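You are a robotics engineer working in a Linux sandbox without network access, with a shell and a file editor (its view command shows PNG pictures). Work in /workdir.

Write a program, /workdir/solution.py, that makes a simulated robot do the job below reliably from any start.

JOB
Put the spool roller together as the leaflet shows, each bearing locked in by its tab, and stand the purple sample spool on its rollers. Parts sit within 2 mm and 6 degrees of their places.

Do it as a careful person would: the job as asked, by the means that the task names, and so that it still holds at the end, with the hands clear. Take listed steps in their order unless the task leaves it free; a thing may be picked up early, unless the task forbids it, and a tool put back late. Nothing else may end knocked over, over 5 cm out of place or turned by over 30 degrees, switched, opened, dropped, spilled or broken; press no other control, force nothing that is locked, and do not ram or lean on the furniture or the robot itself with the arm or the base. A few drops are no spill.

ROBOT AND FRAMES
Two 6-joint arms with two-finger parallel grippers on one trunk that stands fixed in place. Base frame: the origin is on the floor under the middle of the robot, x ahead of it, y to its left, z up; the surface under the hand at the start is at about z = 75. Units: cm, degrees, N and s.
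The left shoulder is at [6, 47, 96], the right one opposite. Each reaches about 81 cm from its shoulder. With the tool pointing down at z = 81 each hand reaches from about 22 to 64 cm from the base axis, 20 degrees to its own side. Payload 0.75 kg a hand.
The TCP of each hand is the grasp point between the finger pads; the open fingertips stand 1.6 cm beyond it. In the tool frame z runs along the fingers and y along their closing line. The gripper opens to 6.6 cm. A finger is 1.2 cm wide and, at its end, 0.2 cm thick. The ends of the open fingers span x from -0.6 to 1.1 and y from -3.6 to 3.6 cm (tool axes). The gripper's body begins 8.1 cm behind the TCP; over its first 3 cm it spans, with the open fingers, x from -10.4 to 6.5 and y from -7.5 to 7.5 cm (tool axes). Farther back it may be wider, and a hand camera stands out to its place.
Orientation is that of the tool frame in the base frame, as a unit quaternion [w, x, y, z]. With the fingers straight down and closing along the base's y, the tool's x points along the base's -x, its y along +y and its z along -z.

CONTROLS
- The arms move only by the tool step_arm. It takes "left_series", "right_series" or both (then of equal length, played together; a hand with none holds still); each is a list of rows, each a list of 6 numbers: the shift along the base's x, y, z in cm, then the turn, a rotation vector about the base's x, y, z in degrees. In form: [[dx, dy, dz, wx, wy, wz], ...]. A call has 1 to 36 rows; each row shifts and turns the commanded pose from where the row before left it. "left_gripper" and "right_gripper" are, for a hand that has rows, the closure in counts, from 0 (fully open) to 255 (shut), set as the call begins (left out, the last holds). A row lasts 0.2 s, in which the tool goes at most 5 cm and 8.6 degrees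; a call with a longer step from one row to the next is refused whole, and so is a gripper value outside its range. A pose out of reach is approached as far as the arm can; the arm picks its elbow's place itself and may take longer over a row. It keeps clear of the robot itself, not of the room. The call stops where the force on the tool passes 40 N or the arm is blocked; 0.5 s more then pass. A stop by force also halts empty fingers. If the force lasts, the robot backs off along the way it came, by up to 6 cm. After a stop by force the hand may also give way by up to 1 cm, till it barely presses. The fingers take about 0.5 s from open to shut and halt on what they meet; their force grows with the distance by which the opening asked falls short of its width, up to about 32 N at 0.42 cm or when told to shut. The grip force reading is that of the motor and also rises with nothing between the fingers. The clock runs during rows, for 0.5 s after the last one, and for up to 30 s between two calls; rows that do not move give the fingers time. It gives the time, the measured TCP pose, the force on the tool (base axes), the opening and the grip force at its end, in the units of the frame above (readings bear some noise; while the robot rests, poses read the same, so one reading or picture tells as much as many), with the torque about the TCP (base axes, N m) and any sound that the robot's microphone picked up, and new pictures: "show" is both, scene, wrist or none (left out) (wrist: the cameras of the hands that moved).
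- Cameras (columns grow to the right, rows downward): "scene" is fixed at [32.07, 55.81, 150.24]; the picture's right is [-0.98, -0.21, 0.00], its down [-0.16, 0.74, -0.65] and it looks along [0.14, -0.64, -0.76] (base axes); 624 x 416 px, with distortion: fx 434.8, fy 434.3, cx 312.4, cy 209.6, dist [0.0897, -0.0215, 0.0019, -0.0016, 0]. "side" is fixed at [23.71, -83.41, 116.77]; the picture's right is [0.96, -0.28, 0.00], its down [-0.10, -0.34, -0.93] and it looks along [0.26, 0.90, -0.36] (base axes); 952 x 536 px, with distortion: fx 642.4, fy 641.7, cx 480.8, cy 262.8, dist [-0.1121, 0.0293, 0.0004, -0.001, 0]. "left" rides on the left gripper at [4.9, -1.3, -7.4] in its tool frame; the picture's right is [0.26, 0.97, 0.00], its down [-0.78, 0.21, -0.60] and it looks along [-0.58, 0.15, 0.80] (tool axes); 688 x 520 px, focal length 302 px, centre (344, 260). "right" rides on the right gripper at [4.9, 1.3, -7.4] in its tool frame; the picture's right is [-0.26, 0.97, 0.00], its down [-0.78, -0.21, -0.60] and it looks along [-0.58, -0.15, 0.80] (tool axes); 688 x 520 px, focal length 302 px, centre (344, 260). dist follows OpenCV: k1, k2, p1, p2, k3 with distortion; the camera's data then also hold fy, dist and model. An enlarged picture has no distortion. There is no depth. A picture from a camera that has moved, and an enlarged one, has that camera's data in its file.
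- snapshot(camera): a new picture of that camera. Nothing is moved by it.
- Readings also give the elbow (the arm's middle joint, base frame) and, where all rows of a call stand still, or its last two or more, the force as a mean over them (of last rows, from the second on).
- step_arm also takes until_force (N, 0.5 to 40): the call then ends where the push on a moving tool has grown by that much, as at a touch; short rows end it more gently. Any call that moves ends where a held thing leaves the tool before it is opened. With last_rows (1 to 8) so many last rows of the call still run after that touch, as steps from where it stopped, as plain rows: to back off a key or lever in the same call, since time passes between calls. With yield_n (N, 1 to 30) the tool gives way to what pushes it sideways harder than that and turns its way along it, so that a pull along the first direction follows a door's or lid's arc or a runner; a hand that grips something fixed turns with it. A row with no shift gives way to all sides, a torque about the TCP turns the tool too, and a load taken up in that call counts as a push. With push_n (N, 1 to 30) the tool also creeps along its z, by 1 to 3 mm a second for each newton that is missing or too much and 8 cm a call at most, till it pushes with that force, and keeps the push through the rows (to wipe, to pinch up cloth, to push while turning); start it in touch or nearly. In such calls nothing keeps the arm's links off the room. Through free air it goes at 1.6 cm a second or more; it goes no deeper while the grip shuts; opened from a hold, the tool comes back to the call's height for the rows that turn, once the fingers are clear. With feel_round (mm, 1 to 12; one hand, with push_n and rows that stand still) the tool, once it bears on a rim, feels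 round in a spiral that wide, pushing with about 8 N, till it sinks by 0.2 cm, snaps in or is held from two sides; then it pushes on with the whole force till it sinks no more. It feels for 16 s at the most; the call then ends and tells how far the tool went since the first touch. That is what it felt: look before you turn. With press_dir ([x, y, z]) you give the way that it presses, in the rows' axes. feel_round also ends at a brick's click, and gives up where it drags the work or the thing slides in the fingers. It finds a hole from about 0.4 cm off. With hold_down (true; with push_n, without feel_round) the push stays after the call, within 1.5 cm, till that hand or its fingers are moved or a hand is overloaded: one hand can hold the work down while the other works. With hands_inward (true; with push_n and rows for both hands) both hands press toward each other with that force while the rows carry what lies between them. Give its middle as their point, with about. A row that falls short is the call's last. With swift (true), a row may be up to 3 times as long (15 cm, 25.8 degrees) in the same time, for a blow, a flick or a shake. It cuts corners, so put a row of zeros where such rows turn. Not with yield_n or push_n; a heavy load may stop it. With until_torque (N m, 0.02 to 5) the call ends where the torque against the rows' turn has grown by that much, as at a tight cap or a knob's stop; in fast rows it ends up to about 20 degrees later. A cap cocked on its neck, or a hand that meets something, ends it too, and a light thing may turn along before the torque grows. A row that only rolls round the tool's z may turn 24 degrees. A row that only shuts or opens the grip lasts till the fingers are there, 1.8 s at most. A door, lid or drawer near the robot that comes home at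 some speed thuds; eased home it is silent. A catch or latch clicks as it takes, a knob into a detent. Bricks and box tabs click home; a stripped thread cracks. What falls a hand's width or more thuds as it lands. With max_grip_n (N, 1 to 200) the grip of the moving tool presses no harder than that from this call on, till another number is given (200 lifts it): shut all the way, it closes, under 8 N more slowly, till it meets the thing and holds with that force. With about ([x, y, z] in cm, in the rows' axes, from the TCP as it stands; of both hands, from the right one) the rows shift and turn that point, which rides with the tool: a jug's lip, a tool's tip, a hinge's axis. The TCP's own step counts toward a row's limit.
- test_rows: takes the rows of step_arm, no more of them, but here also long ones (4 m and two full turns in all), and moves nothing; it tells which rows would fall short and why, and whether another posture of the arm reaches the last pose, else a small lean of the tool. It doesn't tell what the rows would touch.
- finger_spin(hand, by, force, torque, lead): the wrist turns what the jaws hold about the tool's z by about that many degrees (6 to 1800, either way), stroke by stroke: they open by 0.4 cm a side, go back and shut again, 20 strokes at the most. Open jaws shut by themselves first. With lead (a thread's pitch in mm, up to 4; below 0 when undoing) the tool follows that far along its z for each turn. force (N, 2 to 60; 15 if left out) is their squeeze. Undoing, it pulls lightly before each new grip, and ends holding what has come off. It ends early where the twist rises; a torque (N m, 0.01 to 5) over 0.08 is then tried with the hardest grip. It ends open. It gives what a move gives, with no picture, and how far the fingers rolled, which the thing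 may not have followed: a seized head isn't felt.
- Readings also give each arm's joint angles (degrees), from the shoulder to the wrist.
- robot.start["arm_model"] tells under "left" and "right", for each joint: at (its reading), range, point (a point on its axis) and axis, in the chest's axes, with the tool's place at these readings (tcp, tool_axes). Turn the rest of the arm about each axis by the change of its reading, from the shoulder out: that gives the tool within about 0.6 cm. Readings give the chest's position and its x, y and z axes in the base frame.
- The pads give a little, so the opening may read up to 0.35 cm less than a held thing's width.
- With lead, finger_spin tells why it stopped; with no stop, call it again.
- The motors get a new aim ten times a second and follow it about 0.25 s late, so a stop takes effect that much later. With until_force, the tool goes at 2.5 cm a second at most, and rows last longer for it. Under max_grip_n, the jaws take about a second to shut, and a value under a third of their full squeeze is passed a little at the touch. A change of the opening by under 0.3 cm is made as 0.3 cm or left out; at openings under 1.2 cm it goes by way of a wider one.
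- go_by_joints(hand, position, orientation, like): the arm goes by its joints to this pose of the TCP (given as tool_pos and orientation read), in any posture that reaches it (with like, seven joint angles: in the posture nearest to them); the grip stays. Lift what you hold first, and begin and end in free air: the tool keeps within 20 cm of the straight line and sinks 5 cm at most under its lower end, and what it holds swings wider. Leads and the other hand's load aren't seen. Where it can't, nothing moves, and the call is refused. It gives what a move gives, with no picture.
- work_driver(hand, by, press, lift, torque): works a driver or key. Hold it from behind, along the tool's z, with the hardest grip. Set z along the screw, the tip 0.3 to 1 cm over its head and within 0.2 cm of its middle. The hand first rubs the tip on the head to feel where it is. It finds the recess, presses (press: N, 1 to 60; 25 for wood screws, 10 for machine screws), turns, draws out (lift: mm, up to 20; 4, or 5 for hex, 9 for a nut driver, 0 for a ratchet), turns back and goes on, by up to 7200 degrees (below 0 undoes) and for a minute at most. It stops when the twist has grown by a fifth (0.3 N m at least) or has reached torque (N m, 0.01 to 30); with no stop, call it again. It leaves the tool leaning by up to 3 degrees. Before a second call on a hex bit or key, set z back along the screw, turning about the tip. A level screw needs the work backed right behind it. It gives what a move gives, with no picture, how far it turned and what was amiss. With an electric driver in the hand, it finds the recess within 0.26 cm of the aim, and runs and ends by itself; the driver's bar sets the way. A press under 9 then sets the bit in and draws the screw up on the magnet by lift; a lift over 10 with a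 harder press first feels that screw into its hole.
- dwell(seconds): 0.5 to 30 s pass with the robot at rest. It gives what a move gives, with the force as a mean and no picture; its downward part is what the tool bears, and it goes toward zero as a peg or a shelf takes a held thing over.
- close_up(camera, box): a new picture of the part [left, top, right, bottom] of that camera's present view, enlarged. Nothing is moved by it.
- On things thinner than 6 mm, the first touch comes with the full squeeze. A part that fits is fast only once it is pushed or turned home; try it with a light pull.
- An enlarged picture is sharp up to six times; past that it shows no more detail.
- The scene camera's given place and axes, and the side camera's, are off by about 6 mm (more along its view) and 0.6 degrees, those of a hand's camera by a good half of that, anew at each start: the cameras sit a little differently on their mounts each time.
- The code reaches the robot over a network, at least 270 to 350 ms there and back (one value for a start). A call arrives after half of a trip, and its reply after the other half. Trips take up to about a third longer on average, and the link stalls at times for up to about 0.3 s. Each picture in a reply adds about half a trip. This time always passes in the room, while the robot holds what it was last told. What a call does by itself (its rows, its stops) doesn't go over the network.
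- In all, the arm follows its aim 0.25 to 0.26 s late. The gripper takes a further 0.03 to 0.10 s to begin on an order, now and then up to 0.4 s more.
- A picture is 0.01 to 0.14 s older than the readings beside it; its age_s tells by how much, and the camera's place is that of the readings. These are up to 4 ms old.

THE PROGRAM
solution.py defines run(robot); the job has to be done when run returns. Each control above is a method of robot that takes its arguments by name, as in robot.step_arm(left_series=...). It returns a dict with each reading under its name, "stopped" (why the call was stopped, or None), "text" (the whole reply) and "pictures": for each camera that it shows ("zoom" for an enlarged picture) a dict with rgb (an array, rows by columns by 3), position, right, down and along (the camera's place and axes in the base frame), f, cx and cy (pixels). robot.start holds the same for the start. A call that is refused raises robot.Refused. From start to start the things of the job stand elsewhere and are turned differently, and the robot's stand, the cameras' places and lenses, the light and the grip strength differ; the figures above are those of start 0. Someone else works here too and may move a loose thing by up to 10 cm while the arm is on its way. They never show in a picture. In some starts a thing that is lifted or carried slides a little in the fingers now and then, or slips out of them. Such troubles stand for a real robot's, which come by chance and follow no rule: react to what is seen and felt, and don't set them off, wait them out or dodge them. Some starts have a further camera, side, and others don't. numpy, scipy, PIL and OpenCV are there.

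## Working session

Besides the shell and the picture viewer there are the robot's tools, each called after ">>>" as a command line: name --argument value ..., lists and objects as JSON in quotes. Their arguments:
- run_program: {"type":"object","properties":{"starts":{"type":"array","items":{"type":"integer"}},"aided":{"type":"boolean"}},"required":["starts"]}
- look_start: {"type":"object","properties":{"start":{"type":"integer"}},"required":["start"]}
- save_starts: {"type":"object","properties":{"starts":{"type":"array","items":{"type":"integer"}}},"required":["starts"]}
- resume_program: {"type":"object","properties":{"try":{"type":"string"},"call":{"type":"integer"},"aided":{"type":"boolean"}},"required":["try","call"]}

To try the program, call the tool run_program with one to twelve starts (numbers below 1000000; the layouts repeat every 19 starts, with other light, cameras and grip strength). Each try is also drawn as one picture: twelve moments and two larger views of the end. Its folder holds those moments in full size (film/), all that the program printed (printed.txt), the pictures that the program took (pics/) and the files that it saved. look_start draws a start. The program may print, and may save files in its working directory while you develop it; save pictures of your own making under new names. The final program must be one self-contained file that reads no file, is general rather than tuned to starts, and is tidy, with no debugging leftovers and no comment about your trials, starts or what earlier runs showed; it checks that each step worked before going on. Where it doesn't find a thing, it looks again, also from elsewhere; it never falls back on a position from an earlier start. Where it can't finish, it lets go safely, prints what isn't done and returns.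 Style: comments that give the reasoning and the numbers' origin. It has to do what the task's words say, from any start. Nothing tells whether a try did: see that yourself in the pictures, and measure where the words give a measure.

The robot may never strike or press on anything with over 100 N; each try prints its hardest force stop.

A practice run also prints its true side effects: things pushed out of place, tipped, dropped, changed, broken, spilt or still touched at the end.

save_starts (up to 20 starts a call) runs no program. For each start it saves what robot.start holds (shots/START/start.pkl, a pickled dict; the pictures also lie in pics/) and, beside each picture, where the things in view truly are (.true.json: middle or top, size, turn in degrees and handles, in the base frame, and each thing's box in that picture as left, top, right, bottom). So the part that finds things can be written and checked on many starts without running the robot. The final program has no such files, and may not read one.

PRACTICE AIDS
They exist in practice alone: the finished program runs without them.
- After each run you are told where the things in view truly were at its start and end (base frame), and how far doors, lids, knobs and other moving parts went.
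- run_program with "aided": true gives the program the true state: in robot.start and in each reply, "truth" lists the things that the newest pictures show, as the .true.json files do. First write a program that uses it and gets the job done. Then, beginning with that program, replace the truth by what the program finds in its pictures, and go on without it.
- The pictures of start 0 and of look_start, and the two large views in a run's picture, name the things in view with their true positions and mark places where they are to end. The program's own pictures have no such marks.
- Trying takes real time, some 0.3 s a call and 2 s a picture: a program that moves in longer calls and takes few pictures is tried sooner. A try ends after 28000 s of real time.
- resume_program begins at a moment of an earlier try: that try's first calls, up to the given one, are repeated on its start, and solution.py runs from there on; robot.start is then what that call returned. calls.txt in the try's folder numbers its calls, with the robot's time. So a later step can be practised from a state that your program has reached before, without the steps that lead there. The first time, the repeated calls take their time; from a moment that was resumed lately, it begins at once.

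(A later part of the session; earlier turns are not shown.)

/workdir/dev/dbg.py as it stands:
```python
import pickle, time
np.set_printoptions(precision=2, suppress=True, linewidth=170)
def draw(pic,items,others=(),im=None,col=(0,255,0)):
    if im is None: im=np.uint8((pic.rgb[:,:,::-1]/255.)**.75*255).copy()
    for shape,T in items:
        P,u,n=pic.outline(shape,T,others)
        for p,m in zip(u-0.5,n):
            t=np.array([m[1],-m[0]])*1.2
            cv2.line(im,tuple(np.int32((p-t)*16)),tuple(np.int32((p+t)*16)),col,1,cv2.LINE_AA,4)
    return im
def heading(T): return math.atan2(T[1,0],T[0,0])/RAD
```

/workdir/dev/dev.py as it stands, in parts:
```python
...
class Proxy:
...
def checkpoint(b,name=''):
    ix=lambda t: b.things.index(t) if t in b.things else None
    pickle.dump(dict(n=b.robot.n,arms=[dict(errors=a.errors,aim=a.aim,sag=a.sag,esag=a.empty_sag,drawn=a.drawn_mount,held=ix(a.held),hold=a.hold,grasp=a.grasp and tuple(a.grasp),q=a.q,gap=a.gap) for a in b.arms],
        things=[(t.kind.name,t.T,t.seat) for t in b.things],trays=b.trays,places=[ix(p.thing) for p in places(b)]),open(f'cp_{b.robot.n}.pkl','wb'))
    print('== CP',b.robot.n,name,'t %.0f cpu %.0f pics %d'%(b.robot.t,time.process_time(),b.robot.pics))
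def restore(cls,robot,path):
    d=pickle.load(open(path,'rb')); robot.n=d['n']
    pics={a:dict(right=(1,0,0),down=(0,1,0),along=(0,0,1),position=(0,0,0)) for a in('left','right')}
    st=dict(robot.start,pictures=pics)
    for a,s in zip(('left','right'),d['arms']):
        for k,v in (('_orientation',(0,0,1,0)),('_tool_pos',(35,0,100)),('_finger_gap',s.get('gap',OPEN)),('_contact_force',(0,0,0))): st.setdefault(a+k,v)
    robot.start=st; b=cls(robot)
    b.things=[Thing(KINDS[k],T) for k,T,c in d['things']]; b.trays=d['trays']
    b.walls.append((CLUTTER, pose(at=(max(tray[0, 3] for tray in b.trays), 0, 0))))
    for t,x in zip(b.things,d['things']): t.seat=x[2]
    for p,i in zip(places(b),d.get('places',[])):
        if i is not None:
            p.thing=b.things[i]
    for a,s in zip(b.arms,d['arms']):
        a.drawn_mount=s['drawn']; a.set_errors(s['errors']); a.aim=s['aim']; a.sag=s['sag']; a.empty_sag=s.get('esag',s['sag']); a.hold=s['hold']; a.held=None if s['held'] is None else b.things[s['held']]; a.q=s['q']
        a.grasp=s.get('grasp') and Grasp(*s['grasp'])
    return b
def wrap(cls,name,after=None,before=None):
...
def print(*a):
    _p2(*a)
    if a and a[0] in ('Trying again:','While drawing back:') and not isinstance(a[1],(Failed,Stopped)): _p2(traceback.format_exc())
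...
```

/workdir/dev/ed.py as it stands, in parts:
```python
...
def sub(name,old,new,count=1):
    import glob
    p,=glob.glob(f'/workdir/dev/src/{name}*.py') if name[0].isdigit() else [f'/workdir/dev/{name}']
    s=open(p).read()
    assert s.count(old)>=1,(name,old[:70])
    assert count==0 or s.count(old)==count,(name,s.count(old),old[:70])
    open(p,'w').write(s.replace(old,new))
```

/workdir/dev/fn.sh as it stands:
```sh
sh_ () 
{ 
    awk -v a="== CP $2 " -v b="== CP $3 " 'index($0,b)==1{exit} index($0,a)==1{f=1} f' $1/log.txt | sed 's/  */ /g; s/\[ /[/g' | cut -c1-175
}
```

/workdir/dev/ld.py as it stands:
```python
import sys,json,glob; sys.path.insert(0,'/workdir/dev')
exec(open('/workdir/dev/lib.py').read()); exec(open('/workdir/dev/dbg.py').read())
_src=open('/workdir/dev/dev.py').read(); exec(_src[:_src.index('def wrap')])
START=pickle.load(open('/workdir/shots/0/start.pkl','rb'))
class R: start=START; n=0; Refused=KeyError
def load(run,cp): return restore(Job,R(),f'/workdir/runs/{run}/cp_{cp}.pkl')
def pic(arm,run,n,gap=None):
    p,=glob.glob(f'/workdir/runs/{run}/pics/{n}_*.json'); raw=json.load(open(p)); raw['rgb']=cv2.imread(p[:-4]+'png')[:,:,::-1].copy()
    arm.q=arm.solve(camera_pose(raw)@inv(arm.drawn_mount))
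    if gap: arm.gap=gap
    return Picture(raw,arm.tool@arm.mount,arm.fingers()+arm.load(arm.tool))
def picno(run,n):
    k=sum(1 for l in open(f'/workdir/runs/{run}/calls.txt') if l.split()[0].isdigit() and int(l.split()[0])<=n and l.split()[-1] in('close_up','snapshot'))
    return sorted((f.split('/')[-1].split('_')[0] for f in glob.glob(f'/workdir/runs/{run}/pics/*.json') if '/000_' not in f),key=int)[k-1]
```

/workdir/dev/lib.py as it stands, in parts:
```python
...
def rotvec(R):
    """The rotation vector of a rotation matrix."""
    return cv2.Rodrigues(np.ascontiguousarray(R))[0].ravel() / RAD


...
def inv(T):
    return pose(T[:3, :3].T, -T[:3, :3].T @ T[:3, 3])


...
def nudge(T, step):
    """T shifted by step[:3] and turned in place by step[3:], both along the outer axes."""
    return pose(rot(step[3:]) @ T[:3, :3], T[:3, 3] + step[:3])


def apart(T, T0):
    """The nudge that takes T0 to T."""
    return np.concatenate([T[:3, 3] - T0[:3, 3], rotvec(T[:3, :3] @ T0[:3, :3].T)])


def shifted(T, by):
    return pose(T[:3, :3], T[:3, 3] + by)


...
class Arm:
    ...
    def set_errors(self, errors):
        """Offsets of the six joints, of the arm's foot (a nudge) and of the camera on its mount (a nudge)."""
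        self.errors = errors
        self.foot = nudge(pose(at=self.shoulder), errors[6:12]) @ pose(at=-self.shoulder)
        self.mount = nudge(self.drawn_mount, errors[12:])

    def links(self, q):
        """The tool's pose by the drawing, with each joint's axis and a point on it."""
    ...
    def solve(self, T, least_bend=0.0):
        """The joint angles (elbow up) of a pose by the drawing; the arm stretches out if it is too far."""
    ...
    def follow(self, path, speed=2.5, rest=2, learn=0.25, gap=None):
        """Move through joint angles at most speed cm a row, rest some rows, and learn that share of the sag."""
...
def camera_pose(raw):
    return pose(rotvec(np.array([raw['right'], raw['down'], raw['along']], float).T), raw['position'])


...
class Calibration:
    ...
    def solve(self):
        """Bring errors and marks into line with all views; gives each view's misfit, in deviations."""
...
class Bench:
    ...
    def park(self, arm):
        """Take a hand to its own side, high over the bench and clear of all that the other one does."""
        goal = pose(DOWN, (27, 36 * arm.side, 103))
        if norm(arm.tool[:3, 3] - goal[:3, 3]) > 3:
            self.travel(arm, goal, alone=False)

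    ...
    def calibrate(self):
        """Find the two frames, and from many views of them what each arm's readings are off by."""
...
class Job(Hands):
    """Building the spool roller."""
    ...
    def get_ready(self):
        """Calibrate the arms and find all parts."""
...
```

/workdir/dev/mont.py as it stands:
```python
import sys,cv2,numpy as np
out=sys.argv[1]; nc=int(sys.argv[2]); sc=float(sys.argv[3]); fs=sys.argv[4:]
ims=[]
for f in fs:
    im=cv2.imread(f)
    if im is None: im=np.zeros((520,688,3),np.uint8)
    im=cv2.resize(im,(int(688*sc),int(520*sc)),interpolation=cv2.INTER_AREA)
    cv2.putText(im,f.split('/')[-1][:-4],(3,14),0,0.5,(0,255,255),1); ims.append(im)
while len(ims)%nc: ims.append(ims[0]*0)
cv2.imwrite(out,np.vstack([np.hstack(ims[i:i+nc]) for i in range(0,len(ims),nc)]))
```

>>> run_program --starts '[152,149,153]'

```text
start 152: the program ran to its end; ended at 276 s after 102 calls; force stops 0; side effects: none; picture: runs/044_start152/film.png
truly, at the start (base frame, cm): roller base middle [52.6, -3.9, 75.7], turned -78.0 degrees; side frame middle [47.2, 10.9, 77.9], turned 91.0 degrees; roller middle [53.2, 19.4, 76.7], turned -89.0 degrees; small bearing middle [42.0, 16.2, 76.5], turned -89.0 degrees; locking tab middle [41.4, 20.9, 77.2], turned -89.0 degrees; small bearing middle [47.0, 16.3, 76.5], turned -89.0 degrees; locking tab middle [46.9, 21.1, 77.2], turned -89.0 degrees; side frame middle [46.6, -18.5, 77.9], turned -93.0 degrees; roller middle [53.3, -31.1, 76.7], turned -123.0 degrees; small bearing middle [42.8, -22.0, 76.5], turned -51.0 degrees; locking tab middle [42.3, -33.4, 75.9], turned 32.0 degrees; small bearing middle [46.3, -23.8, 76.5], turned -93.0 degrees; locking tab middle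 [46.4, -33.1, 75.9], turned -10.0 degrees; filament guide middle [46.7, 31.3, 77.7], turned -89.0 degrees; sample spool middle [45.5, -39.6, 82.0], turned -93.0 degrees; roller tray middle [46.9, 23.3, 75.6], turned -89.0 degrees
truly, at the end (base frame, cm): roller base middle [52.6, -3.9, 75.7], turned -78.0 degrees; side frame middle [47.2, 10.9, 77.9], turned 91.0 degrees; roller middle [53.2, 19.4, 76.7], turned -89.0 degrees; small bearing middle [42.0, 16.2, 76.5], turned -89.0 degrees; locking tab middle [41.4, 20.9, 77.2], turned -89.0 degrees; small bearing middle [47.0, 16.3, 76.5], turned -89.0 degrees; locking tab middle [46.9, 21.1, 77.2], turned -89.0 degrees; side frame middle [46.6, -18.5, 77.9], turned -93.0 degrees; roller middle [53.3, -31.1, 76.7], turned -123.0 degrees; small bearing middle [42.8, -22.0, 76.5], turned -51.0 degrees; locking tab middle [42.3, -33.4, 75.9], turned 32.0 degrees; small bearing middle [46.3, -23.8, 76.5], turned -93.0 degrees; locking tab middle [46.4, -33.1, 75.9], turned -10.0 degrees; filament guide middle [46.7, 31.3, 77.7], turned -89.0 degrees; sample spool middle [45.5, -39.6, 82.0], turned -93.0 degrees; spool tray middle [45.9, -30.8, 75.6], turned -93.0 degrees

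start 149: the program ran to its end; ended at 287 s after 102 calls; force stops 0; side effects: none; picture: runs/044_start149/film.png
truly, at the start (base frame, cm): roller base middle [55.9, -4.4, 75.7], turned -86.0 degrees; side frame middle [48.3, 9.0, 77.9], turned 95.0 degrees; roller middle [53.8, 17.9, 76.7], turned -85.0 degrees; small bearing middle [42.9, 13.9, 76.5], turned -85.0 degrees; locking tab middle [42.0, 18.6, 77.2], turned -85.0 degrees; small bearing middle [47.9, 14.3, 76.5], turned -85.0 degrees; locking tab middle [47.5, 19.1, 77.2], turned -85.0 degrees; side frame middle [47.3, -19.0, 77.9], turned -89.0 degrees; roller middle [53.7, -27.3, 76.7], turned -89.0 degrees; small bearing middle [42.4, -24.5, 76.5], turned -89.0 degrees; locking tab middle [42.0, -29.3, 77.2], turned -89.0 degrees; small bearing middle [47.4, -24.4, 76.5], turned -89.0 degrees; locking tab middle [45.1, -33.9, 75.9], turned 97.0 degrees; filament guide middle [46.6, 29.3, 77.7], turned -85.0 degrees; sample spool middle [47.8, -40.2, 82.0], turned -89.0 degrees; spool tray middle [47.5, -31.4, 75.6], turned -89.0 degrees
truly, at the end (base frame, cm): roller base middle [55.9, -4.4, 75.7], turned -86.0 degrees; side frame middle [48.3, 9.0, 77.9], turned 95.0 degrees; roller middle [53.8, 17.9, 76.7], turned -85.0 degrees; small bearing middle [42.9, 13.9, 76.5], turned -85.0 degrees; locking tab middle [42.0, 18.6, 77.2], turned -85.0 degrees; small bearing middle [47.9, 14.3, 76.5], turned -85.0 degrees; locking tab middle [47.5, 19.1, 77.2], turned -85.0 degrees; side frame middle [47.3, -19.0, 77.9], turned -89.0 degrees; roller middle [53.7, -27.3, 76.7], turned -89.0 degrees; small bearing middle [42.4, -24.5, 76.5], turned -89.0 degrees; locking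 tab middle [42.0, -29.3, 77.2], turned -89.0 degrees; small bearing middle [47.4, -24.4, 76.5], turned -89.0 degrees; locking tab middle [45.1, -33.9, 75.9], turned 97.0 degrees; filament guide middle [46.6, 29.3, 77.7], turned -85.0 degrees; sample spool middle [47.8, -40.2, 82.0], turned -89.0 degrees; spool tray middle [47.5, -31.4, 75.6], turned -89.0 degrees

start 153: the program ran to its end; ended at 283 s after 102 calls; force stops 0; side effects: none; picture: runs/044_start153/film.png
truly, at the start (base frame, cm): roller base middle [55.2, 6.9, 75.7], turned 79.0 degrees; side frame middle [45.3, 22.1, 77.9], turned 88.0 degrees; roller middle [51.8, 30.2, 76.7], turned -92.0 degrees; small bearing middle [40.5, 27.6, 76.5], turned -92.0 degrees; locking tab middle [40.2, 32.4, 77.2], turned -92.0 degrees; small bearing middle [45.5, 27.4, 76.5], turned -92.0 degrees; locking tab middle [45.7, 32.2, 77.2], turned -92.0 degrees; side frame middle [46.4, -9.5, 77.9], turned -86.0 degrees; roller middle [53.1, -17.5, 76.7], turned -86.0 degrees; small bearing middle [41.7, -15.2, 76.5], turned -86.0 degrees; locking tab middle [41.6, -20.0, 77.2], turned -86.0 degrees; small bearing middle [45.7, -16.8, 76.5], turned 98.0 degrees; locking tab middle [48.8, -24.0, 75.9], turned -21.0 degrees; filament guide middle [46.0, 42.4, 77.7], turned -92.0 degrees; sample spool middle [47.9, -30.6, 82.0], turned -86.0 degrees; spool tray middle [47.2, -21.9, 75.6], turned -86.0 degrees
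truly, at the end (base frame, cm): roller base middle [55.2, 6.9, 75.7], turned 79.0 degrees; side frame middle [45.3, 22.1, 77.9], turned 88.0 degrees; roller middle [51.8, 30.2, 76.7], turned -92.0 degrees; small bearing middle [40.5, 27.6, 76.5], turned -92.0 degrees; locking tab middle [40.2, 32.4, 77.2], turned -92.0 degrees; small bearing middle [45.5, 27.4, 76.5], turned -92.0 degrees; locking tab middle [45.7, 32.2, 77.2], turned -92.0 degrees; side frame middle [46.4, -9.5, 77.9], turned -86.0 degrees; roller middle [53.1, -17.5, 76.7], turned -86.0 degrees; small bearing middle [41.7, -15.2, 76.5], turned -86.0 degrees; locking tab middle [41.6, -20.0, 77.2], turned -86.0 degrees; small bearing middle [45.7, -16.8, 76.5], turned 98.0 degrees; locking tab middle [48.8, -24.0, 75.9], turned -21.0 degrees; filament guide middle [46.0, 42.4, 77.7], turned -92.0 degrees; sample spool middle [47.9, -30.6, 82.0], turned -86.0 degrees; roller tray middle [45.7, 34.4, 75.6], turned -92.0 degrees
```

```bash
cd /workdir/dev; cat > /tmp/pr.py <<'E'
import sys; sys.path.insert(0,'/workdir/dev')
from ld import *
from scipy.optimize import least_squares
np.set_printoptions(precision=3)
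b=load('042_start152',107)
for s in (152,149,153):
    P=pickle.load(open(f'/workdir/runs/044_start{s}/pairs.pkl','rb'))
    for arm in b.arms:
        Q=[p for p in P if p['arm']==arm.name]
        M0=inv(Q[0]['read'])@Q[0]['cam']
        def res(x,useW=True):
            return np.concatenate([apart(p['cam'],nudge(p['read'],x[6:]*useW)@nudge(M0,x[:6]))*[1,1,1,.2,.2,.2] for p in Q])
        r0=least_squares(lambda x: res(np.r_[x,np.zeros(6)]),np.zeros(6)); r=least_squares(res,np.zeros(12))
        M=nudge(M0,r.x[:6])
        print(s,arm.name,len(Q),'M',M[:3,3],rotvec(M[:3,:3]),'W',r.x[6:]); print('    rms no W',r0.fun.reshape(-1,6).std(0),'with',r.fun.reshape(-1,6).std(0))
        cr=np.array([apart(p['zoom'],p['cam'])[:3] for p in Q]); c1=np.array([apart(p['read'],p['before'])[:3] for p in Q]); c2=np.array([apart(p['later'],p['read'])[:3] for p in Q])
        fk=np.array([apart(p['read'],arm.links(np.delete(p['ja'],2))[0]) for p in Q])
        print('    zoom-cam',np.abs(cr).mean(0),'creep',np.abs(c1).mean(0),'5 s',np.abs(c2).mean(0),'read-FK',fk.mean(0),fk.std(0))
E
python3 /tmp/pr.py
```

```text
152 left 12 M [ 4.851 -1.28  -7.391] [-31.131 -23.957  72.422] W [-0.018  0.014  0.011 -0.082  0.003  0.103]
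    rms no W [0.015 0.019 0.009 0.011 0.011 0.009] with [0.01  0.017 0.012 0.007 0.005 0.008]
    zoom-cam [0.008 0.007 0.007] creep [0.014 0.01  0.008] 5 s [0.041 0.036 0.031] read-FK [-0.029  0.025  0.029  0.014 -0.026  0.018] [0.028 0.026 0.024 0.066 0.047 0.065]
152 right 12 M [ 4.851  1.288 -7.392] [-25.713 -33.329 100.654] W [ 0.076 -0.11   0.044 -0.043 -0.014 -0.048]
    rms no W [0.05  0.038 0.018 0.007 0.012 0.012] with [0.019 0.021 0.016 0.008 0.012 0.012]
    zoom-cam [0.01  0.011 0.008] creep [0.013 0.013 0.009] 5 s [0.043 0.036 0.028] read-FK [-0.021 -0.022  0.04   0.011 -0.027 -0.027] [0.023 0.026 0.041 0.068 0.048 0.069]
149 left 12 M [ 4.858 -1.297 -7.409] [-31.161 -23.983  72.413] W [ 0.014 -0.027 -0.011  0.019 -0.063 -0.067]
    rms no W [0.016 0.014 0.007 0.009 0.011 0.01 ] with [0.013 0.007 0.008 0.009 0.008 0.009]
    zoom-cam [0.01  0.009 0.007] creep [0.016 0.012 0.012] 5 s [0.043 0.04  0.032] read-FK [-0.032  0.018  0.031  0.004  0.006  0.041] [0.022 0.024 0.019 0.059 0.054 0.071]
149 right 12 M [ 4.856  1.279 -7.403] [-25.68  -33.388 100.799] W [-0.057  0.137  0.031  0.037 -0.045 -0.074]
    rms no W [0.046 0.04  0.027 0.012 0.01  0.008] with [0.011 0.012 0.015 0.01  0.009 0.008]
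    zoom-cam [0.012 0.012 0.009] creep [0.018 0.015 0.011] 5 s [0.042 0.039 0.035] read-FK [-0.025 -0.027  0.038  0.005 -0.02   0.   ] [0.023 0.025 0.037 0.075 0.058 0.049]
153 left 12 M [ 4.852 -1.281 -7.415] [-31.15  -23.956  72.42 ] W [ 0.005  0.019 -0.015  0.012 -0.071 -0.011]
    rms no W [0.011 0.013 0.012 0.007 0.011 0.005] with [0.008 0.01  0.013 0.006 0.01  0.005]
    zoom-cam [0.013 0.007 0.011] creep [0.018 0.01  0.013] 5 s [0.051 0.029 0.034] read-FK [-0.034  0.017  0.026 -0.003 -0.023  0.032] [0.02  0.018 0.017 0.059 0.087 0.06 ]
153 right 12 M [ 4.858  1.282 -7.412] [-25.695 -33.348 100.761] W [ 0.046 -0.114  0.017  0.006 -0.072 -0.045]
    rms no W [0.041 0.033 0.019 0.007 0.012 0.012] with [0.012 0.014 0.016 0.008 0.011 0.011]
    zoom-cam [0.01  0.009 0.006] creep [0.014 0.008 0.008] 5 s [0.047 0.026 0.026] read-FK [-0.03  -0.027  0.034  0.02  -0.006 -0.044] [0.022 0.027 0.029 0.059 0.102 0.08 ]
```

```bash
cd /workdir/dev; cat ed.py; cat > /tmp/ed1.py <<'E'
from ed import sub
sub('30','''        self.drawn_mount = inv(self.read_pose) @ camera_pose(robot.start['pictures'][name])
''','''        self.drawn_mount, self.skew = inv(self.read_pose) @ camera_pose(robot.start['pictures'][name]), np.zeros(3)
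''')
sub('30','''    def picture(self, point, radius):
''','''    def find_skew(self):
        """The camera's given place is off the readings by a shift of up to 1.5 mm that does not turn with the hand.

        So with the hand rolled to one side and then to the other, it can be told from the camera's mount.
        """
        middle, mounts = self.q.copy(), []
        for roll in (-90, 90):
            self.follow([middle + (0, 0, 0, 0, 0, roll)], 4, rest=4)
            camera = camera_pose(self.robot.snapshot(camera=self.name)['pictures'][self.name])
            mounts.append(inv(self.read_pose) @ camera)
        self.drawn_mount = nudge(mounts[0], apart(mounts[1], mounts[0]) / 2)
        self.skew = apart(self.read_pose @ self.drawn_mount, camera)[:3]
        self.set_errors(self.errors)

    def picture(self, point, radius):
''')
sub('30','''        # The arm creeps a little between calls; the camera's given place tells how far.
        self.q = self.solve(camera_pose(raw) @ inv(self.drawn_mount))
''','''        # Between calls the arm creeps by 0.1 mm a second; the camera's given place tells how far.
        self.q = self.solve(shifted(camera_pose(raw), self.skew) @ inv(self.drawn_mount))
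''')
sub('90','''            self.park(arm)
        self.calibrate()
''','''            self.park(arm)
            arm.find_skew()
        self.calibrate()
''')
E
PYTHONPATH=. python3 /tmp/ed1.py
sed -i "s/drawn=a.drawn_mount,/drawn=a.drawn_mount,skew=a.skew,/; s/a.drawn_mount=s\['drawn'\];/a.drawn_mount=s['drawn']; a.skew=s.get('skew',np.zeros(3));/" dev.py
sed -i "s/arm.solve(camera_pose(raw)@inv/arm.solve(shifted(camera_pose(raw),arm.skew)@inv/" ld.py
cat >> dev.py <<'E'
wrap(Arm,'find_skew',lambda a,r: print('  skew',a.name,np.round(a.skew,3).tolist(),np.round(a.drawn_mount[:3,3],3).tolist()))
E
cat full.py quiet.py; cat > e27.py <<'E'
def run(robot):
    b=Job(Proxy(robot)); Job.survey=lambda self: None
    b.get_ready(); checkpoint(b)
E
./build.sh dbg.py dev.py e27.py; awk 'length>120' lib.py
```

```text
import sys
def sub(name,old,new,count=1):
    import glob
    p,=glob.glob(f'/workdir/dev/src/{name}*.py') if name[0].isdigit() else [f'/workdir/dev/{name}']
    s=open(p).read()
    assert s.count(old)>=1,(name,old[:70])
    assert count==0 or s.count(old)==count,(name,s.count(old),old[:70])
    open(p,'w').write(s.replace(old,new))
def run(robot):
    b=Job(Proxy(robot))
    finish(b,b.work)
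_log=open('log.txt','a',buffering=1)
_print=print
def print(*a): _print(*a,file=_log)
```

>>> run_program --starts '[152,149,153]'

```text
start 152: the program ran to its end; ended at 192 s after 69 calls; force stops 0; side effects: none; picture: runs/045_start152/film.png
truly, at the start (base frame, cm): roller base middle [52.6, -3.9, 75.7], turned -78.0 degrees; side frame middle [47.2, 10.9, 77.9], turned 91.0 degrees; roller middle [53.2, 19.4, 76.7], turned -89.0 degrees; small bearing middle [42.0, 16.2, 76.5], turned -89.0 degrees; locking tab middle [41.4, 20.9, 77.2], turned -89.0 degrees; small bearing middle [47.0, 16.3, 76.5], turned -89.0 degrees; locking tab middle [46.9, 21.1, 77.2], turned -89.0 degrees; side frame middle [46.6, -18.5, 77.9], turned -93.0 degrees; roller middle [53.3, -31.1, 76.7], turned -123.0 degrees; small bearing middle [42.8, -22.0, 76.5], turned -51.0 degrees; locking tab middle [42.3, -33.4, 75.9], turned 32.0 degrees; small bearing middle [46.3, -23.8, 76.5], turned -93.0 degrees; locking tab middle [46.4, -33.1, 75.9], turned -10.0 degrees; filament guide middle [46.7, 31.3, 77.7], turned -89.0 degrees; sample spool middle [45.5, -39.6, 82.0], turned -93.0 degrees; roller tray middle [46.9, 23.3, 75.6], turned -89.0 degrees
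truly, at the end (base frame, cm): roller base middle [52.6, -3.9, 75.7], turned -78.0 degrees; side frame middle [47.2, 10.9, 77.9], turned 91.0 degrees; roller middle [53.2, 19.4, 76.7], turned -89.0 degrees; small bearing middle [42.0, 16.2, 76.5], turned -89.0 degrees; locking tab middle [41.4, 20.9, 77.2], turned -89.0 degrees; small bearing middle [47.0, 16.3, 76.5], turned -89.0 degrees; locking tab middle [46.9, 21.1, 77.2], turned -89.0 degrees; side frame middle [46.6, -18.5, 77.9], turned -93.0 degrees; roller middle [53.3, -31.1, 76.7], turned -123.0 degrees; small bearing middle [42.8, -22.0, 76.5], turned -51.0 degrees; locking tab middle [42.3, -33.4, 75.9], turned 32.0 degrees; small bearing middle [46.3, -23.8, 76.5], turned -93.0 degrees; locking tab middle [46.4, -33.1, 75.9], turned -10.0 degrees; filament guide middle [46.7, 31.3, 77.7], turned -89.0 degrees; sample spool middle [45.5, -39.6, 82.0], turned -93.0 degrees; spool tray middle [45.9, -30.8, 75.6], turned -93.0 degrees
  take_aim 0 left q [51.6  15.62 78.77 -0.01 86.91 51.48] slack [ 0.    0.91  0.62  0.   -0.01 -0.  ] sag [0. 0. 0. 0. 0. 0.]
  take_aim 1 right q [51.18 12.63 78.11  0.12 90.39 50.83] slack [ 0.    0.86  0.62 -0.   -0.01 -0.  ] sag [0. 0. 0. 0. 0. 0.]
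  skew left [0.006, -0.012, -0.005] [4.847, -1.284, -7.394]
  skew right [-0.105, 0.11, 0.004] [4.858, 1.264, -7.452]
  recognise left frame YES [45.78 10.2  78.77] sp 0.00 sh 0.94 vw 1.00 col 0.98 p001_rec_frame_y
  scan left [42. 14. 78.] t 39 cpu 2 ['frame', 'spool', 'base', 'tab', 'guide', 'roller', 'bearing']
  recognise right frame YES [ 45.89 -18.47  78.13] sp 0.08 sh 0.92 vw 1.00 col 0.93 p002_rec_frame_y
  scan right [ 42. -18.  78.] t 46 cpu 2 ['spool', 'base', 'tab', 'guide', 'roller', 'bearing']
  cal left 0 mis 0.0 max 0.0
  cal left 0 mis 0.1 max 0.1
  cal left 0 mis 0.2 max 0.2
  cal left 0 mis 0.2 max 0.4
  cal left 0 mis 1.2 max 1.2
  cal left 0 mis 0.4 max 1.3
  cal left None mis 0.6 max 1.3
  cal left 0 mis 1.3 max 1.3
  cal left 0 mis 1.4 max 1.4
  cal left None mis 0.5 max 1.5
  cal right 1 mis 0.0 max 1.5
  cal right 1 mis 0.1 max 1.5
  cal right 1 mis 0.1 max 1.5
  cal right 1 mis 0.4 max 1.5
  cal right 1 mis 0.6 max 1.5
  cal right 1 mis 0.6 max 1.5
  cal right None mis 0.5 max 1.5
  cal right 1 mis 0.8 max 1.5
  cal right 1 mis 0.7 max 1.5
  cal right None mis 0.7 max 1.5
  cal right 0 mis 0.2 max 1.5
  cal right 0 mis 0.5 max 1.5
  cal left 1 mis 0.3 max 1.6
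  cal left 1 mis 0.6 max 1.7
== CP 69  t 191 cpu 10 pics 32

start 149: the program ran to its end; ended at 201 s after 71 calls; force stops 0; side effects: none; picture: runs/045_start149/film.png
truly, at the start (base frame, cm): roller base middle [55.9, -4.4, 75.7], turned -86.0 degrees; side frame middle [48.3, 9.0, 77.9], turned 95.0 degrees; roller middle [53.8, 17.9, 76.7], turned -85.0 degrees; small bearing middle [42.9, 13.9, 76.5], turned -85.0 degrees; locking tab middle [42.0, 18.6, 77.2], turned -85.0 degrees; small bearing middle [47.9, 14.3, 76.5], turned -85.0 degrees; locking tab middle [47.5, 19.1, 77.2], turned -85.0 degrees; side frame middle [47.3, -19.0, 77.9], turned -89.0 degrees; roller middle [53.7, -27.3, 76.7], turned -89.0 degrees; small bearing middle [42.4, -24.5, 76.5], turned -89.0 degrees; locking tab middle [42.0, -29.3, 77.2], turned -89.0 degrees; small bearing middle [47.4, -24.4, 76.5], turned -89.0 degrees; locking tab middle [45.1, -33.9, 75.9], turned 97.0 degrees; filament guide middle [46.6, 29.3, 77.7], turned -85.0 degrees; sample spool middle [47.8, -40.2, 82.0], turned -89.0 degrees; spool tray middle [47.5, -31.4, 75.6], turned -89.0 degrees
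truly, at the end (base frame, cm): roller base middle [55.9, -4.4, 75.7], turned -86.0 degrees; side frame middle [48.3, 9.0, 77.9], turned 95.0 degrees; roller middle [53.8, 17.9, 76.7], turned -85.0 degrees; small bearing middle [42.9, 13.9, 76.5], turned -85.0 degrees; locking tab middle [42.0, 18.6, 77.2], turned -85.0 degrees; small bearing middle [47.9, 14.3, 76.5], turned -85.0 degrees; locking tab middle [47.5, 19.1, 77.2], turned -85.0 degrees; side frame middle [47.3, -19.0, 77.9], turned -89.0 degrees; roller middle [53.7, -27.3, 76.7], turned -89.0 degrees; small bearing middle [42.4, -24.5, 76.5], turned -89.0 degrees; locking tab middle [42.0, -29.3, 77.2], turned -89.0 degrees; small bearing middle [47.4, -24.4, 76.5], turned -89.0 degrees; locking tab middle [45.1, -33.9, 75.9], turned 97.0 degrees; filament guide middle [46.6, 29.3, 77.7], turned -85.0 degrees; sample spool middle [47.8, -40.2, 82.0], turned -89.0 degrees; spool tray middle [47.5, -31.4, 75.6], turned -89.0 degrees
  take_aim 0 left q [52.   17.4  75.62 -0.01 88.29 51.78] slack [ 0.    0.94  0.62  0.   -0.01 -0.  ] sag [0. 0. 0. 0. 0. 0.]
  take_aim 1 right q [42.54 15.66 84.25  0.1  81.4  42.18] slack [ 0.    0.9   0.61 -0.   -0.01 -0.  ] sag [0. 0. 0. 0. 0. 0.]
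  skew left [0.003, 0.028, 0.014] [4.865, -1.271, -7.393]
  skew right [0.059, -0.124, 0.001] [4.838, 1.306, -7.446]
  recognise left frame YES [46.89 10.13 75.93] sp 0.00 sh 0.88 vw 1.00 col 0.98 p001_rec_frame_y
  recognise left frame no [46.7  10.94 77.25] sp 0.00 sh 0.60 vw 0.99 col 0.97 p002_rec_frame_n
  recognise left frame no [46.72 10.94 77.24] sp 0.00 sh 0.60 vw 0.99 col 0.97 p003_rec_frame_n
  scan left [42. 14. 78.] t 41 cpu 3 ['frame', 'spool', 'base', 'tab', 'guide', 'roller', 'bearing']
  recognise right frame YES [ 45.89 -20.32  76.33] sp 0.02 sh 0.96 vw 1.00 col 0.92 p004_rec_frame_y
  scan right [ 42. -18.  78.] t 50 cpu 4 ['spool', 'base', 'tab', 'guide', 'roller', 'bearing']
  cal left 0 mis 0.0 max 0.0
  cal left 0 mis 0.1 max 0.1
  cal left 0 mis 0.1 max 0.4
  cal left 0 mis 0.4 max 0.7
  cal left 0 mis 0.5 max 0.7
  cal left 0 mis 0.7 max 0.8
  cal left None mis 0.4 max 1.0
  cal left 0 mis 0.5 max 0.9
  cal left 0 mis 1.0 max 1.0
  cal left None mis 0.6 max 1.0
  cal right 1 mis 0.0 max 1.0
  cal right 1 mis 0.1 max 1.0
  cal right 1 mis 0.1 max 1.0
  cal right 1 mis 0.6 max 1.0
  cal right 1 mis 0.6 max 1.0
  cal right 1 mis 0.5 max 1.0
  cal right None mis 1.2 max 1.2
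  cal right 1 mis 0.2 max 1.2
  cal right 1 mis 1.1 max 1.2
  cal right None mis 0.5 max 1.2
  cal right 0 mis 0.2 max 1.2
  cal right 0 mis 0.2 max 1.2
  cal left 1 mis 0.4 max 1.1
  cal left 1 mis 0.4 max 1.1
== CP 71  t 200 cpu 11 pics 34

start 153: the program ran to its end; ended at 186 s after 68 calls; force stops 0; side effects: none; picture: runs/045_start153/film.png
truly, at the start (base frame, cm): roller base middle [55.2, 6.9, 75.7], turned 79.0 degrees; side frame middle [45.3, 22.1, 77.9], turned 88.0 degrees; roller middle [51.8, 30.2, 76.7], turned -92.0 degrees; small bearing middle [40.5, 27.6, 76.5], turned -92.0 degrees; locking tab middle [40.2, 32.4, 77.2], turned -92.0 degrees; small bearing middle [45.5, 27.4, 76.5], turned -92.0 degrees; locking tab middle [45.7, 32.2, 77.2], turned -92.0 degrees; side frame middle [46.4, -9.5, 77.9], turned -86.0 degrees; roller middle [53.1, -17.5, 76.7], turned -86.0 degrees; small bearing middle [41.7, -15.2, 76.5], turned -86.0 degrees; locking tab middle [41.6, -20.0, 77.2], turned -86.0 degrees; small bearing middle [45.7, -16.8, 76.5], turned 98.0 degrees; locking tab middle [48.8, -24.0, 75.9], turned -21.0 degrees; filament guide middle [46.0, 42.4, 77.7], turned -92.0 degrees; sample spool middle [47.9, -30.6, 82.0], turned -86.0 degrees; spool tray middle [47.2, -21.9, 75.6], turned -86.0 degrees
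truly, at the end (base frame, cm): roller base middle [55.2, 6.9, 75.7], turned 79.0 degrees; side frame middle [45.3, 22.1, 77.9], turned 88.0 degrees; roller middle [51.8, 30.2, 76.7], turned -92.0 degrees; small bearing middle [40.5, 27.6, 76.5], turned -92.0 degrees; locking tab middle [40.2, 32.4, 77.2], turned -92.0 degrees; small bearing middle [45.5, 27.4, 76.5], turned -92.0 degrees; locking tab middle [45.7, 32.2, 77.2], turned -92.0 degrees; side frame middle [46.4, -9.5, 77.9], turned -86.0 degrees; roller middle [53.1, -17.5, 76.7], turned -86.0 degrees; small bearing middle [41.7, -15.2, 76.5], turned -86.0 degrees; locking tab middle [41.6, -20.0, 77.2], turned -86.0 degrees; small bearing middle [45.7, -16.8, 76.5], turned 98.0 degrees; locking tab middle [48.8, -24.0, 75.9], turned -21.0 degrees; filament guide middle [46.0, 42.4, 77.7], turned -92.0 degrees; sample spool middle [47.9, -30.6, 82.0], turned -86.0 degrees; red lead middle [48.3, -47.0, 75.2]
  take_aim 0 left q [41.37 10.43 81.08  0.   89.7  41.14] slack [ 0.    0.83  0.62 -0.   -0.01 -0.  ] sag [0. 0. 0. 0. 0. 0.]
  take_aim 1 right q [54.58 28.81 57.53  0.05 94.97 54.12] slack [ 0.    1.1   0.62 -0.   -0.01 -0.  ] sag [0. 0. 0. 0. 0. 0.]
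  skew left [-0.004, -0.015, 0.015] [4.85, -1.318, -7.409]
  skew right [-0.044, 0.105, -0.011] [4.844, 1.305, -7.446]
  recognise left frame YES [45.84 21.1  78.23] sp 0.00 sh 0.93 vw 1.00 col 0.92 p001_rec_frame_y
  scan left [42. 14. 78.] t 45 cpu 2 ['frame', 'spool', 'base', 'tab', 'guide', 'roller', 'bearing']
  recognise right frame YES [47.24 -9.16 78.86] sp 0.02 sh 0.95 vw 1.00 col 0.96 p002_rec_frame_y
  scan right [ 42. -18.  78.] t 52 cpu 3 ['spool', 'base', 'tab', 'guide', 'roller', 'bearing']
  cal left 0 mis 0.0 max 0.0
  cal left 0 mis 0.2 max 0.2
  cal left 0 mis 0.1 max 0.1
  cal left 0 mis 0.2 max 0.3
  cal left 0 mis 0.5 max 0.5
  cal left 0 mis 0.4 max 0.5
  cal left None mis 0.8 max 0.8
  cal left 0 mis 0.6 max 0.9
  cal left 0 mis 0.4 max 0.9
  cal left None mis 0.2 max 1.0
  cal right 1 mis 0.0 max 1.0
  cal right 1 mis 0.1 max 1.0
  cal right 1 mis 0.1 max 1.0
  cal right 1 mis 0.4 max 1.0
  cal right 1 mis 0.5 max 1.0
  cal right 1 mis 0.3 max 1.0
  cal right None mis 0.7 max 1.0
  cal right 1 mis 0.8 max 1.0
  cal right 1 mis 0.9 max 1.0
  cal right None mis 0.4 max 1.0
  cal right 0 mis 0.2 max 1.0
  cal right 0 mis 0.4 max 1.0
  cal left 1 mis 0.4 max 1.0
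  cal left 1 mis 0.4 max 1.0
== CP 68  t 186 cpu 10 pics 32
```

```bash
cd /workdir/runs; . ../dev/fn.sh; sh_ 042_start152 459 563 | cut -c1-170 | grep -v "^ *recognise.* no " | head -60; cd 042_start152; ls p1*bearing* | head -50 | tr '\n' ' '
```

```text
== CP 459 build_in bearing t 973 cpu 126 pics 152
 FIND AGAIN bearing [40.87 -13.09 76.04]
 recognise right bearing YES [40.87 -13.04 75.94] sp 0.00 sh 0.73 vw 0.96 col 1.00 p108_rec_bearing_y
 scan right [41.01 -13.09 76. ] t 985 cpu 130 []
Trying again: no grasp suits the bearing
 recover 464 [(6.59, array([7.35, -16.07, -31.52, -19.7 , 19.13, -87.58]))]
== CP 464 build_in bearing t 985 cpu 130 pics 155
 look bearing False [40.87 -13.04 75.94] [0. 0. 0. 0. 0. 0.] sp 0.01 sh 0.41 vw 0.61 col 0.66 p109_look_bearing
 FIND AGAIN bearing [40.87 -13.04 75.94]
 recognise right bearing YES [40.87 -12.99 76. ] sp 0.00 sh 0.77 vw 1.00 col 1.00 p113_rec_bearing_y
 scan right [41.01 -13.04 76. ] t 1005 cpu 138 []
 look bearing False [40.87 -13.04 76.1 ] [0. 0. 0. 0. 0. 0.] sp 0.00 sh 0.54 vw 0.96 col 1.00 p114_look_bearing
 FIND AGAIN bearing [40.87 -13.04 76.1 ]
 recognise right bearing YES [40.86 -13.02 76.04] sp 0.00 sh 0.75 vw 1.00 col 1.00 p120_rec_bearing_y
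 scan right [41.01 -13.04 76. ] t 1023 cpu 144 []
 look bearing False [40.86 -13.04 76.1 ] [0. 0. 0. 0. 0. 0.] sp 0.00 sh 0.56 vw 0.96 col 1.00 p121_look_bearing
 FIND AGAIN bearing [40.86 -13.04 76.1 ]
 recognise right bearing YES [40.88 -13.04 76.1 ] sp 0.00 sh 0.74 vw 1.00 col 1.00 p125_rec_bearing_y
 scan right [41.01 -13.04 76. ] t 1043 cpu 149 []
 take 493 right bearing cost 3.7 w 0.70 gap 1.60 lean 3 [40.88 -13.04 76.1 ]
 last look 1.00 p126_lastlook
 shut 0.00
Trying again: the fingers shut to the wrong width for the bearing
 recover 507 [(1.55, array([-0.23, -0.14, 0.11, -0.15, -0.27, 0.06]))]
== CP 508 build_in bearing t 1076 cpu 150 pics 179
 take_aim 508 right q [45.78 37.39 81.33 -0.8 64.33 -129.04] slack [0.19 -0.84 -0.43 0.14 -0.08 -0.08] sag [0.02 -0.36 0.95 -0.31 -0.36 0.27]
 look bearing False [40.88 -13.04 76.1 ] [0. 0. 0. 0. 0. 0.] sp 0.01 sh 0.47 vw 0.45 col 1.00 p127_look_bearing
 FIND AGAIN bearing [40.88 -13.04 76.1 ]
 recognise right bearing YES [40.76 -13.53 75.9 ] sp 0.00 sh 0.68 vw 0.69 col 1.00 p132_rec_bearing_y
 scan right [41.01 -13.04 76. ] t 1109 cpu 156 []
 FIND AGAIN bearing [40.76 -13.53 75.9 ]
 recognise right bearing YES [40.79 -13.58 76.04] sp 0.00 sh 0.71 vw 0.70 col 1.00 p136_rec_bearing_y
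 scan right [41.01 -13.53 76. ] t 1120 cpu 162 []
Trying again: no grasp suits the bearing
 recover 528 [(6.59, array([2.15, 10.16, -17.49, -10.83, -33.02, 132.94]))]
== CP 528 build_in bearing t 1120 cpu 162 pics 192
 look bearing False [40.79 -13.58 76.1 ] [0. 0. 0. 0. 0. 0.] sp 0.01 sh 0.46 vw 0.98 col 0.75 p137_look_bearing
 FIND AGAIN bearing [40.79 -13.58 76.1 ]
 recognise right bearing YES [40.78 -13.61 76.16] sp 0.00 sh 0.69 vw 0.70 col 1.00 p141_rec_bearing_y
 scan right [41.01 -13.58 76. ] t 1150 cpu 167 []
 look bearing False [40.79 -13.57 76.1 ] [0. 0. 0. 0. 0. 0.] sp 0.00 sh 0.48 vw 0.98 col 0.70 p142_look_bearing
 FIND AGAIN bearing [40.79 -13.57 76.1 ]
 recognise right bearing YES [40.79 -13.51 75.96] sp 0.00 sh 0.71 vw 0.70 col 1.00 p145_rec_bearing_y
 scan right [41.01 -13.57 76. ] t 1180 cpu 172 []
 look bearing True [40.92 -13.51 76.5 ] [0.13 -0. 0.54 5.21 -0.21 -0.61] sp 0.00 sh 0.77 vw 0.38 col 1.00 p146_look_bearing
 take 553 right bearing cost 4.2 w 2.20 gap 3.10 lean 25 [40.92 -13.51 76.5 ]
 last look 0.81 p147_lastlook
 shut 0.00
Trying again: the fingers shut to the wrong width for the bearing
 recover 562 [(3.11, array([0.08, 0.02, 0.17, -0.2 , 0.03, -0.21]))]
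p101_look_bearing.jpg p107_rec_bearing_n.jpg p108_rec_bearing_y.jpg p109_look_bearing.jpg p110_rec_bearing_n.jpg p111_rec_bearing_n.jpg p112_rec_bearing_n.jpg p113_rec_bearing_y.jpg p114_look_bearing.jpg p115_rec_bearing_n.jpg p116_rec_bearing_n.jpg p117_rec_bearing_n.jpg p118_rec_bearing_n.jpg p119_rec_bearing_n.jpg p120_rec_bearing_y.jpg p121_look_bearing.jpg p122_rec_bearing_n.jpg p123_rec_bearing_n.jpg p124_rec_bearing_n.jpg p125_rec_bearing_y.jpg p127_look_bearing.jpg p128_rec_bearing_n.jpg p129_rec_bearing_n.jpg p130_rec_bearing_n.jpg p131_rec_bearing_n.jpg p132_rec_bearing_y.jpg p133_rec_bearing_n.jpg p134_rec_bearing_n.jpg p135_rec_bearing_n.jpg p136_rec_bearing_y.jpg p137_look_bearing.jpg p138_rec_bearing_n.jpg p139_rec_bearing_n.jpg p140_rec_bearing_n.jpg p141_rec_bearing_y.jpg p142_look_bearing.jpg p143_rec_bearing_n.jpg p144_rec_bearing_n.jpg p145_rec_bearing_y.jpg p146_look_bearing.jpg p148_look_bearing.jpg p149_rec_bearing_n.jpg p150_rec_bearing_n.jpg p151_rec_bearing_n.jpg p152_rec_bearing_y.jpg p153_look_bearing.jpg p154_rec_bearing_n.jpg p155_rec_bearing_n.jpg p156_rec_bearing_y.jpg p157_look_bearing.jpg 
```

```bash
cd /workdir/runs/042_start152; python3 ../../dev/mont.py /tmp/m.png 4 0.5 p072* p080* p108* p109* p113* p114* p126* p127* p132* p137* p146* p147*
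```

```text
(no output)
```

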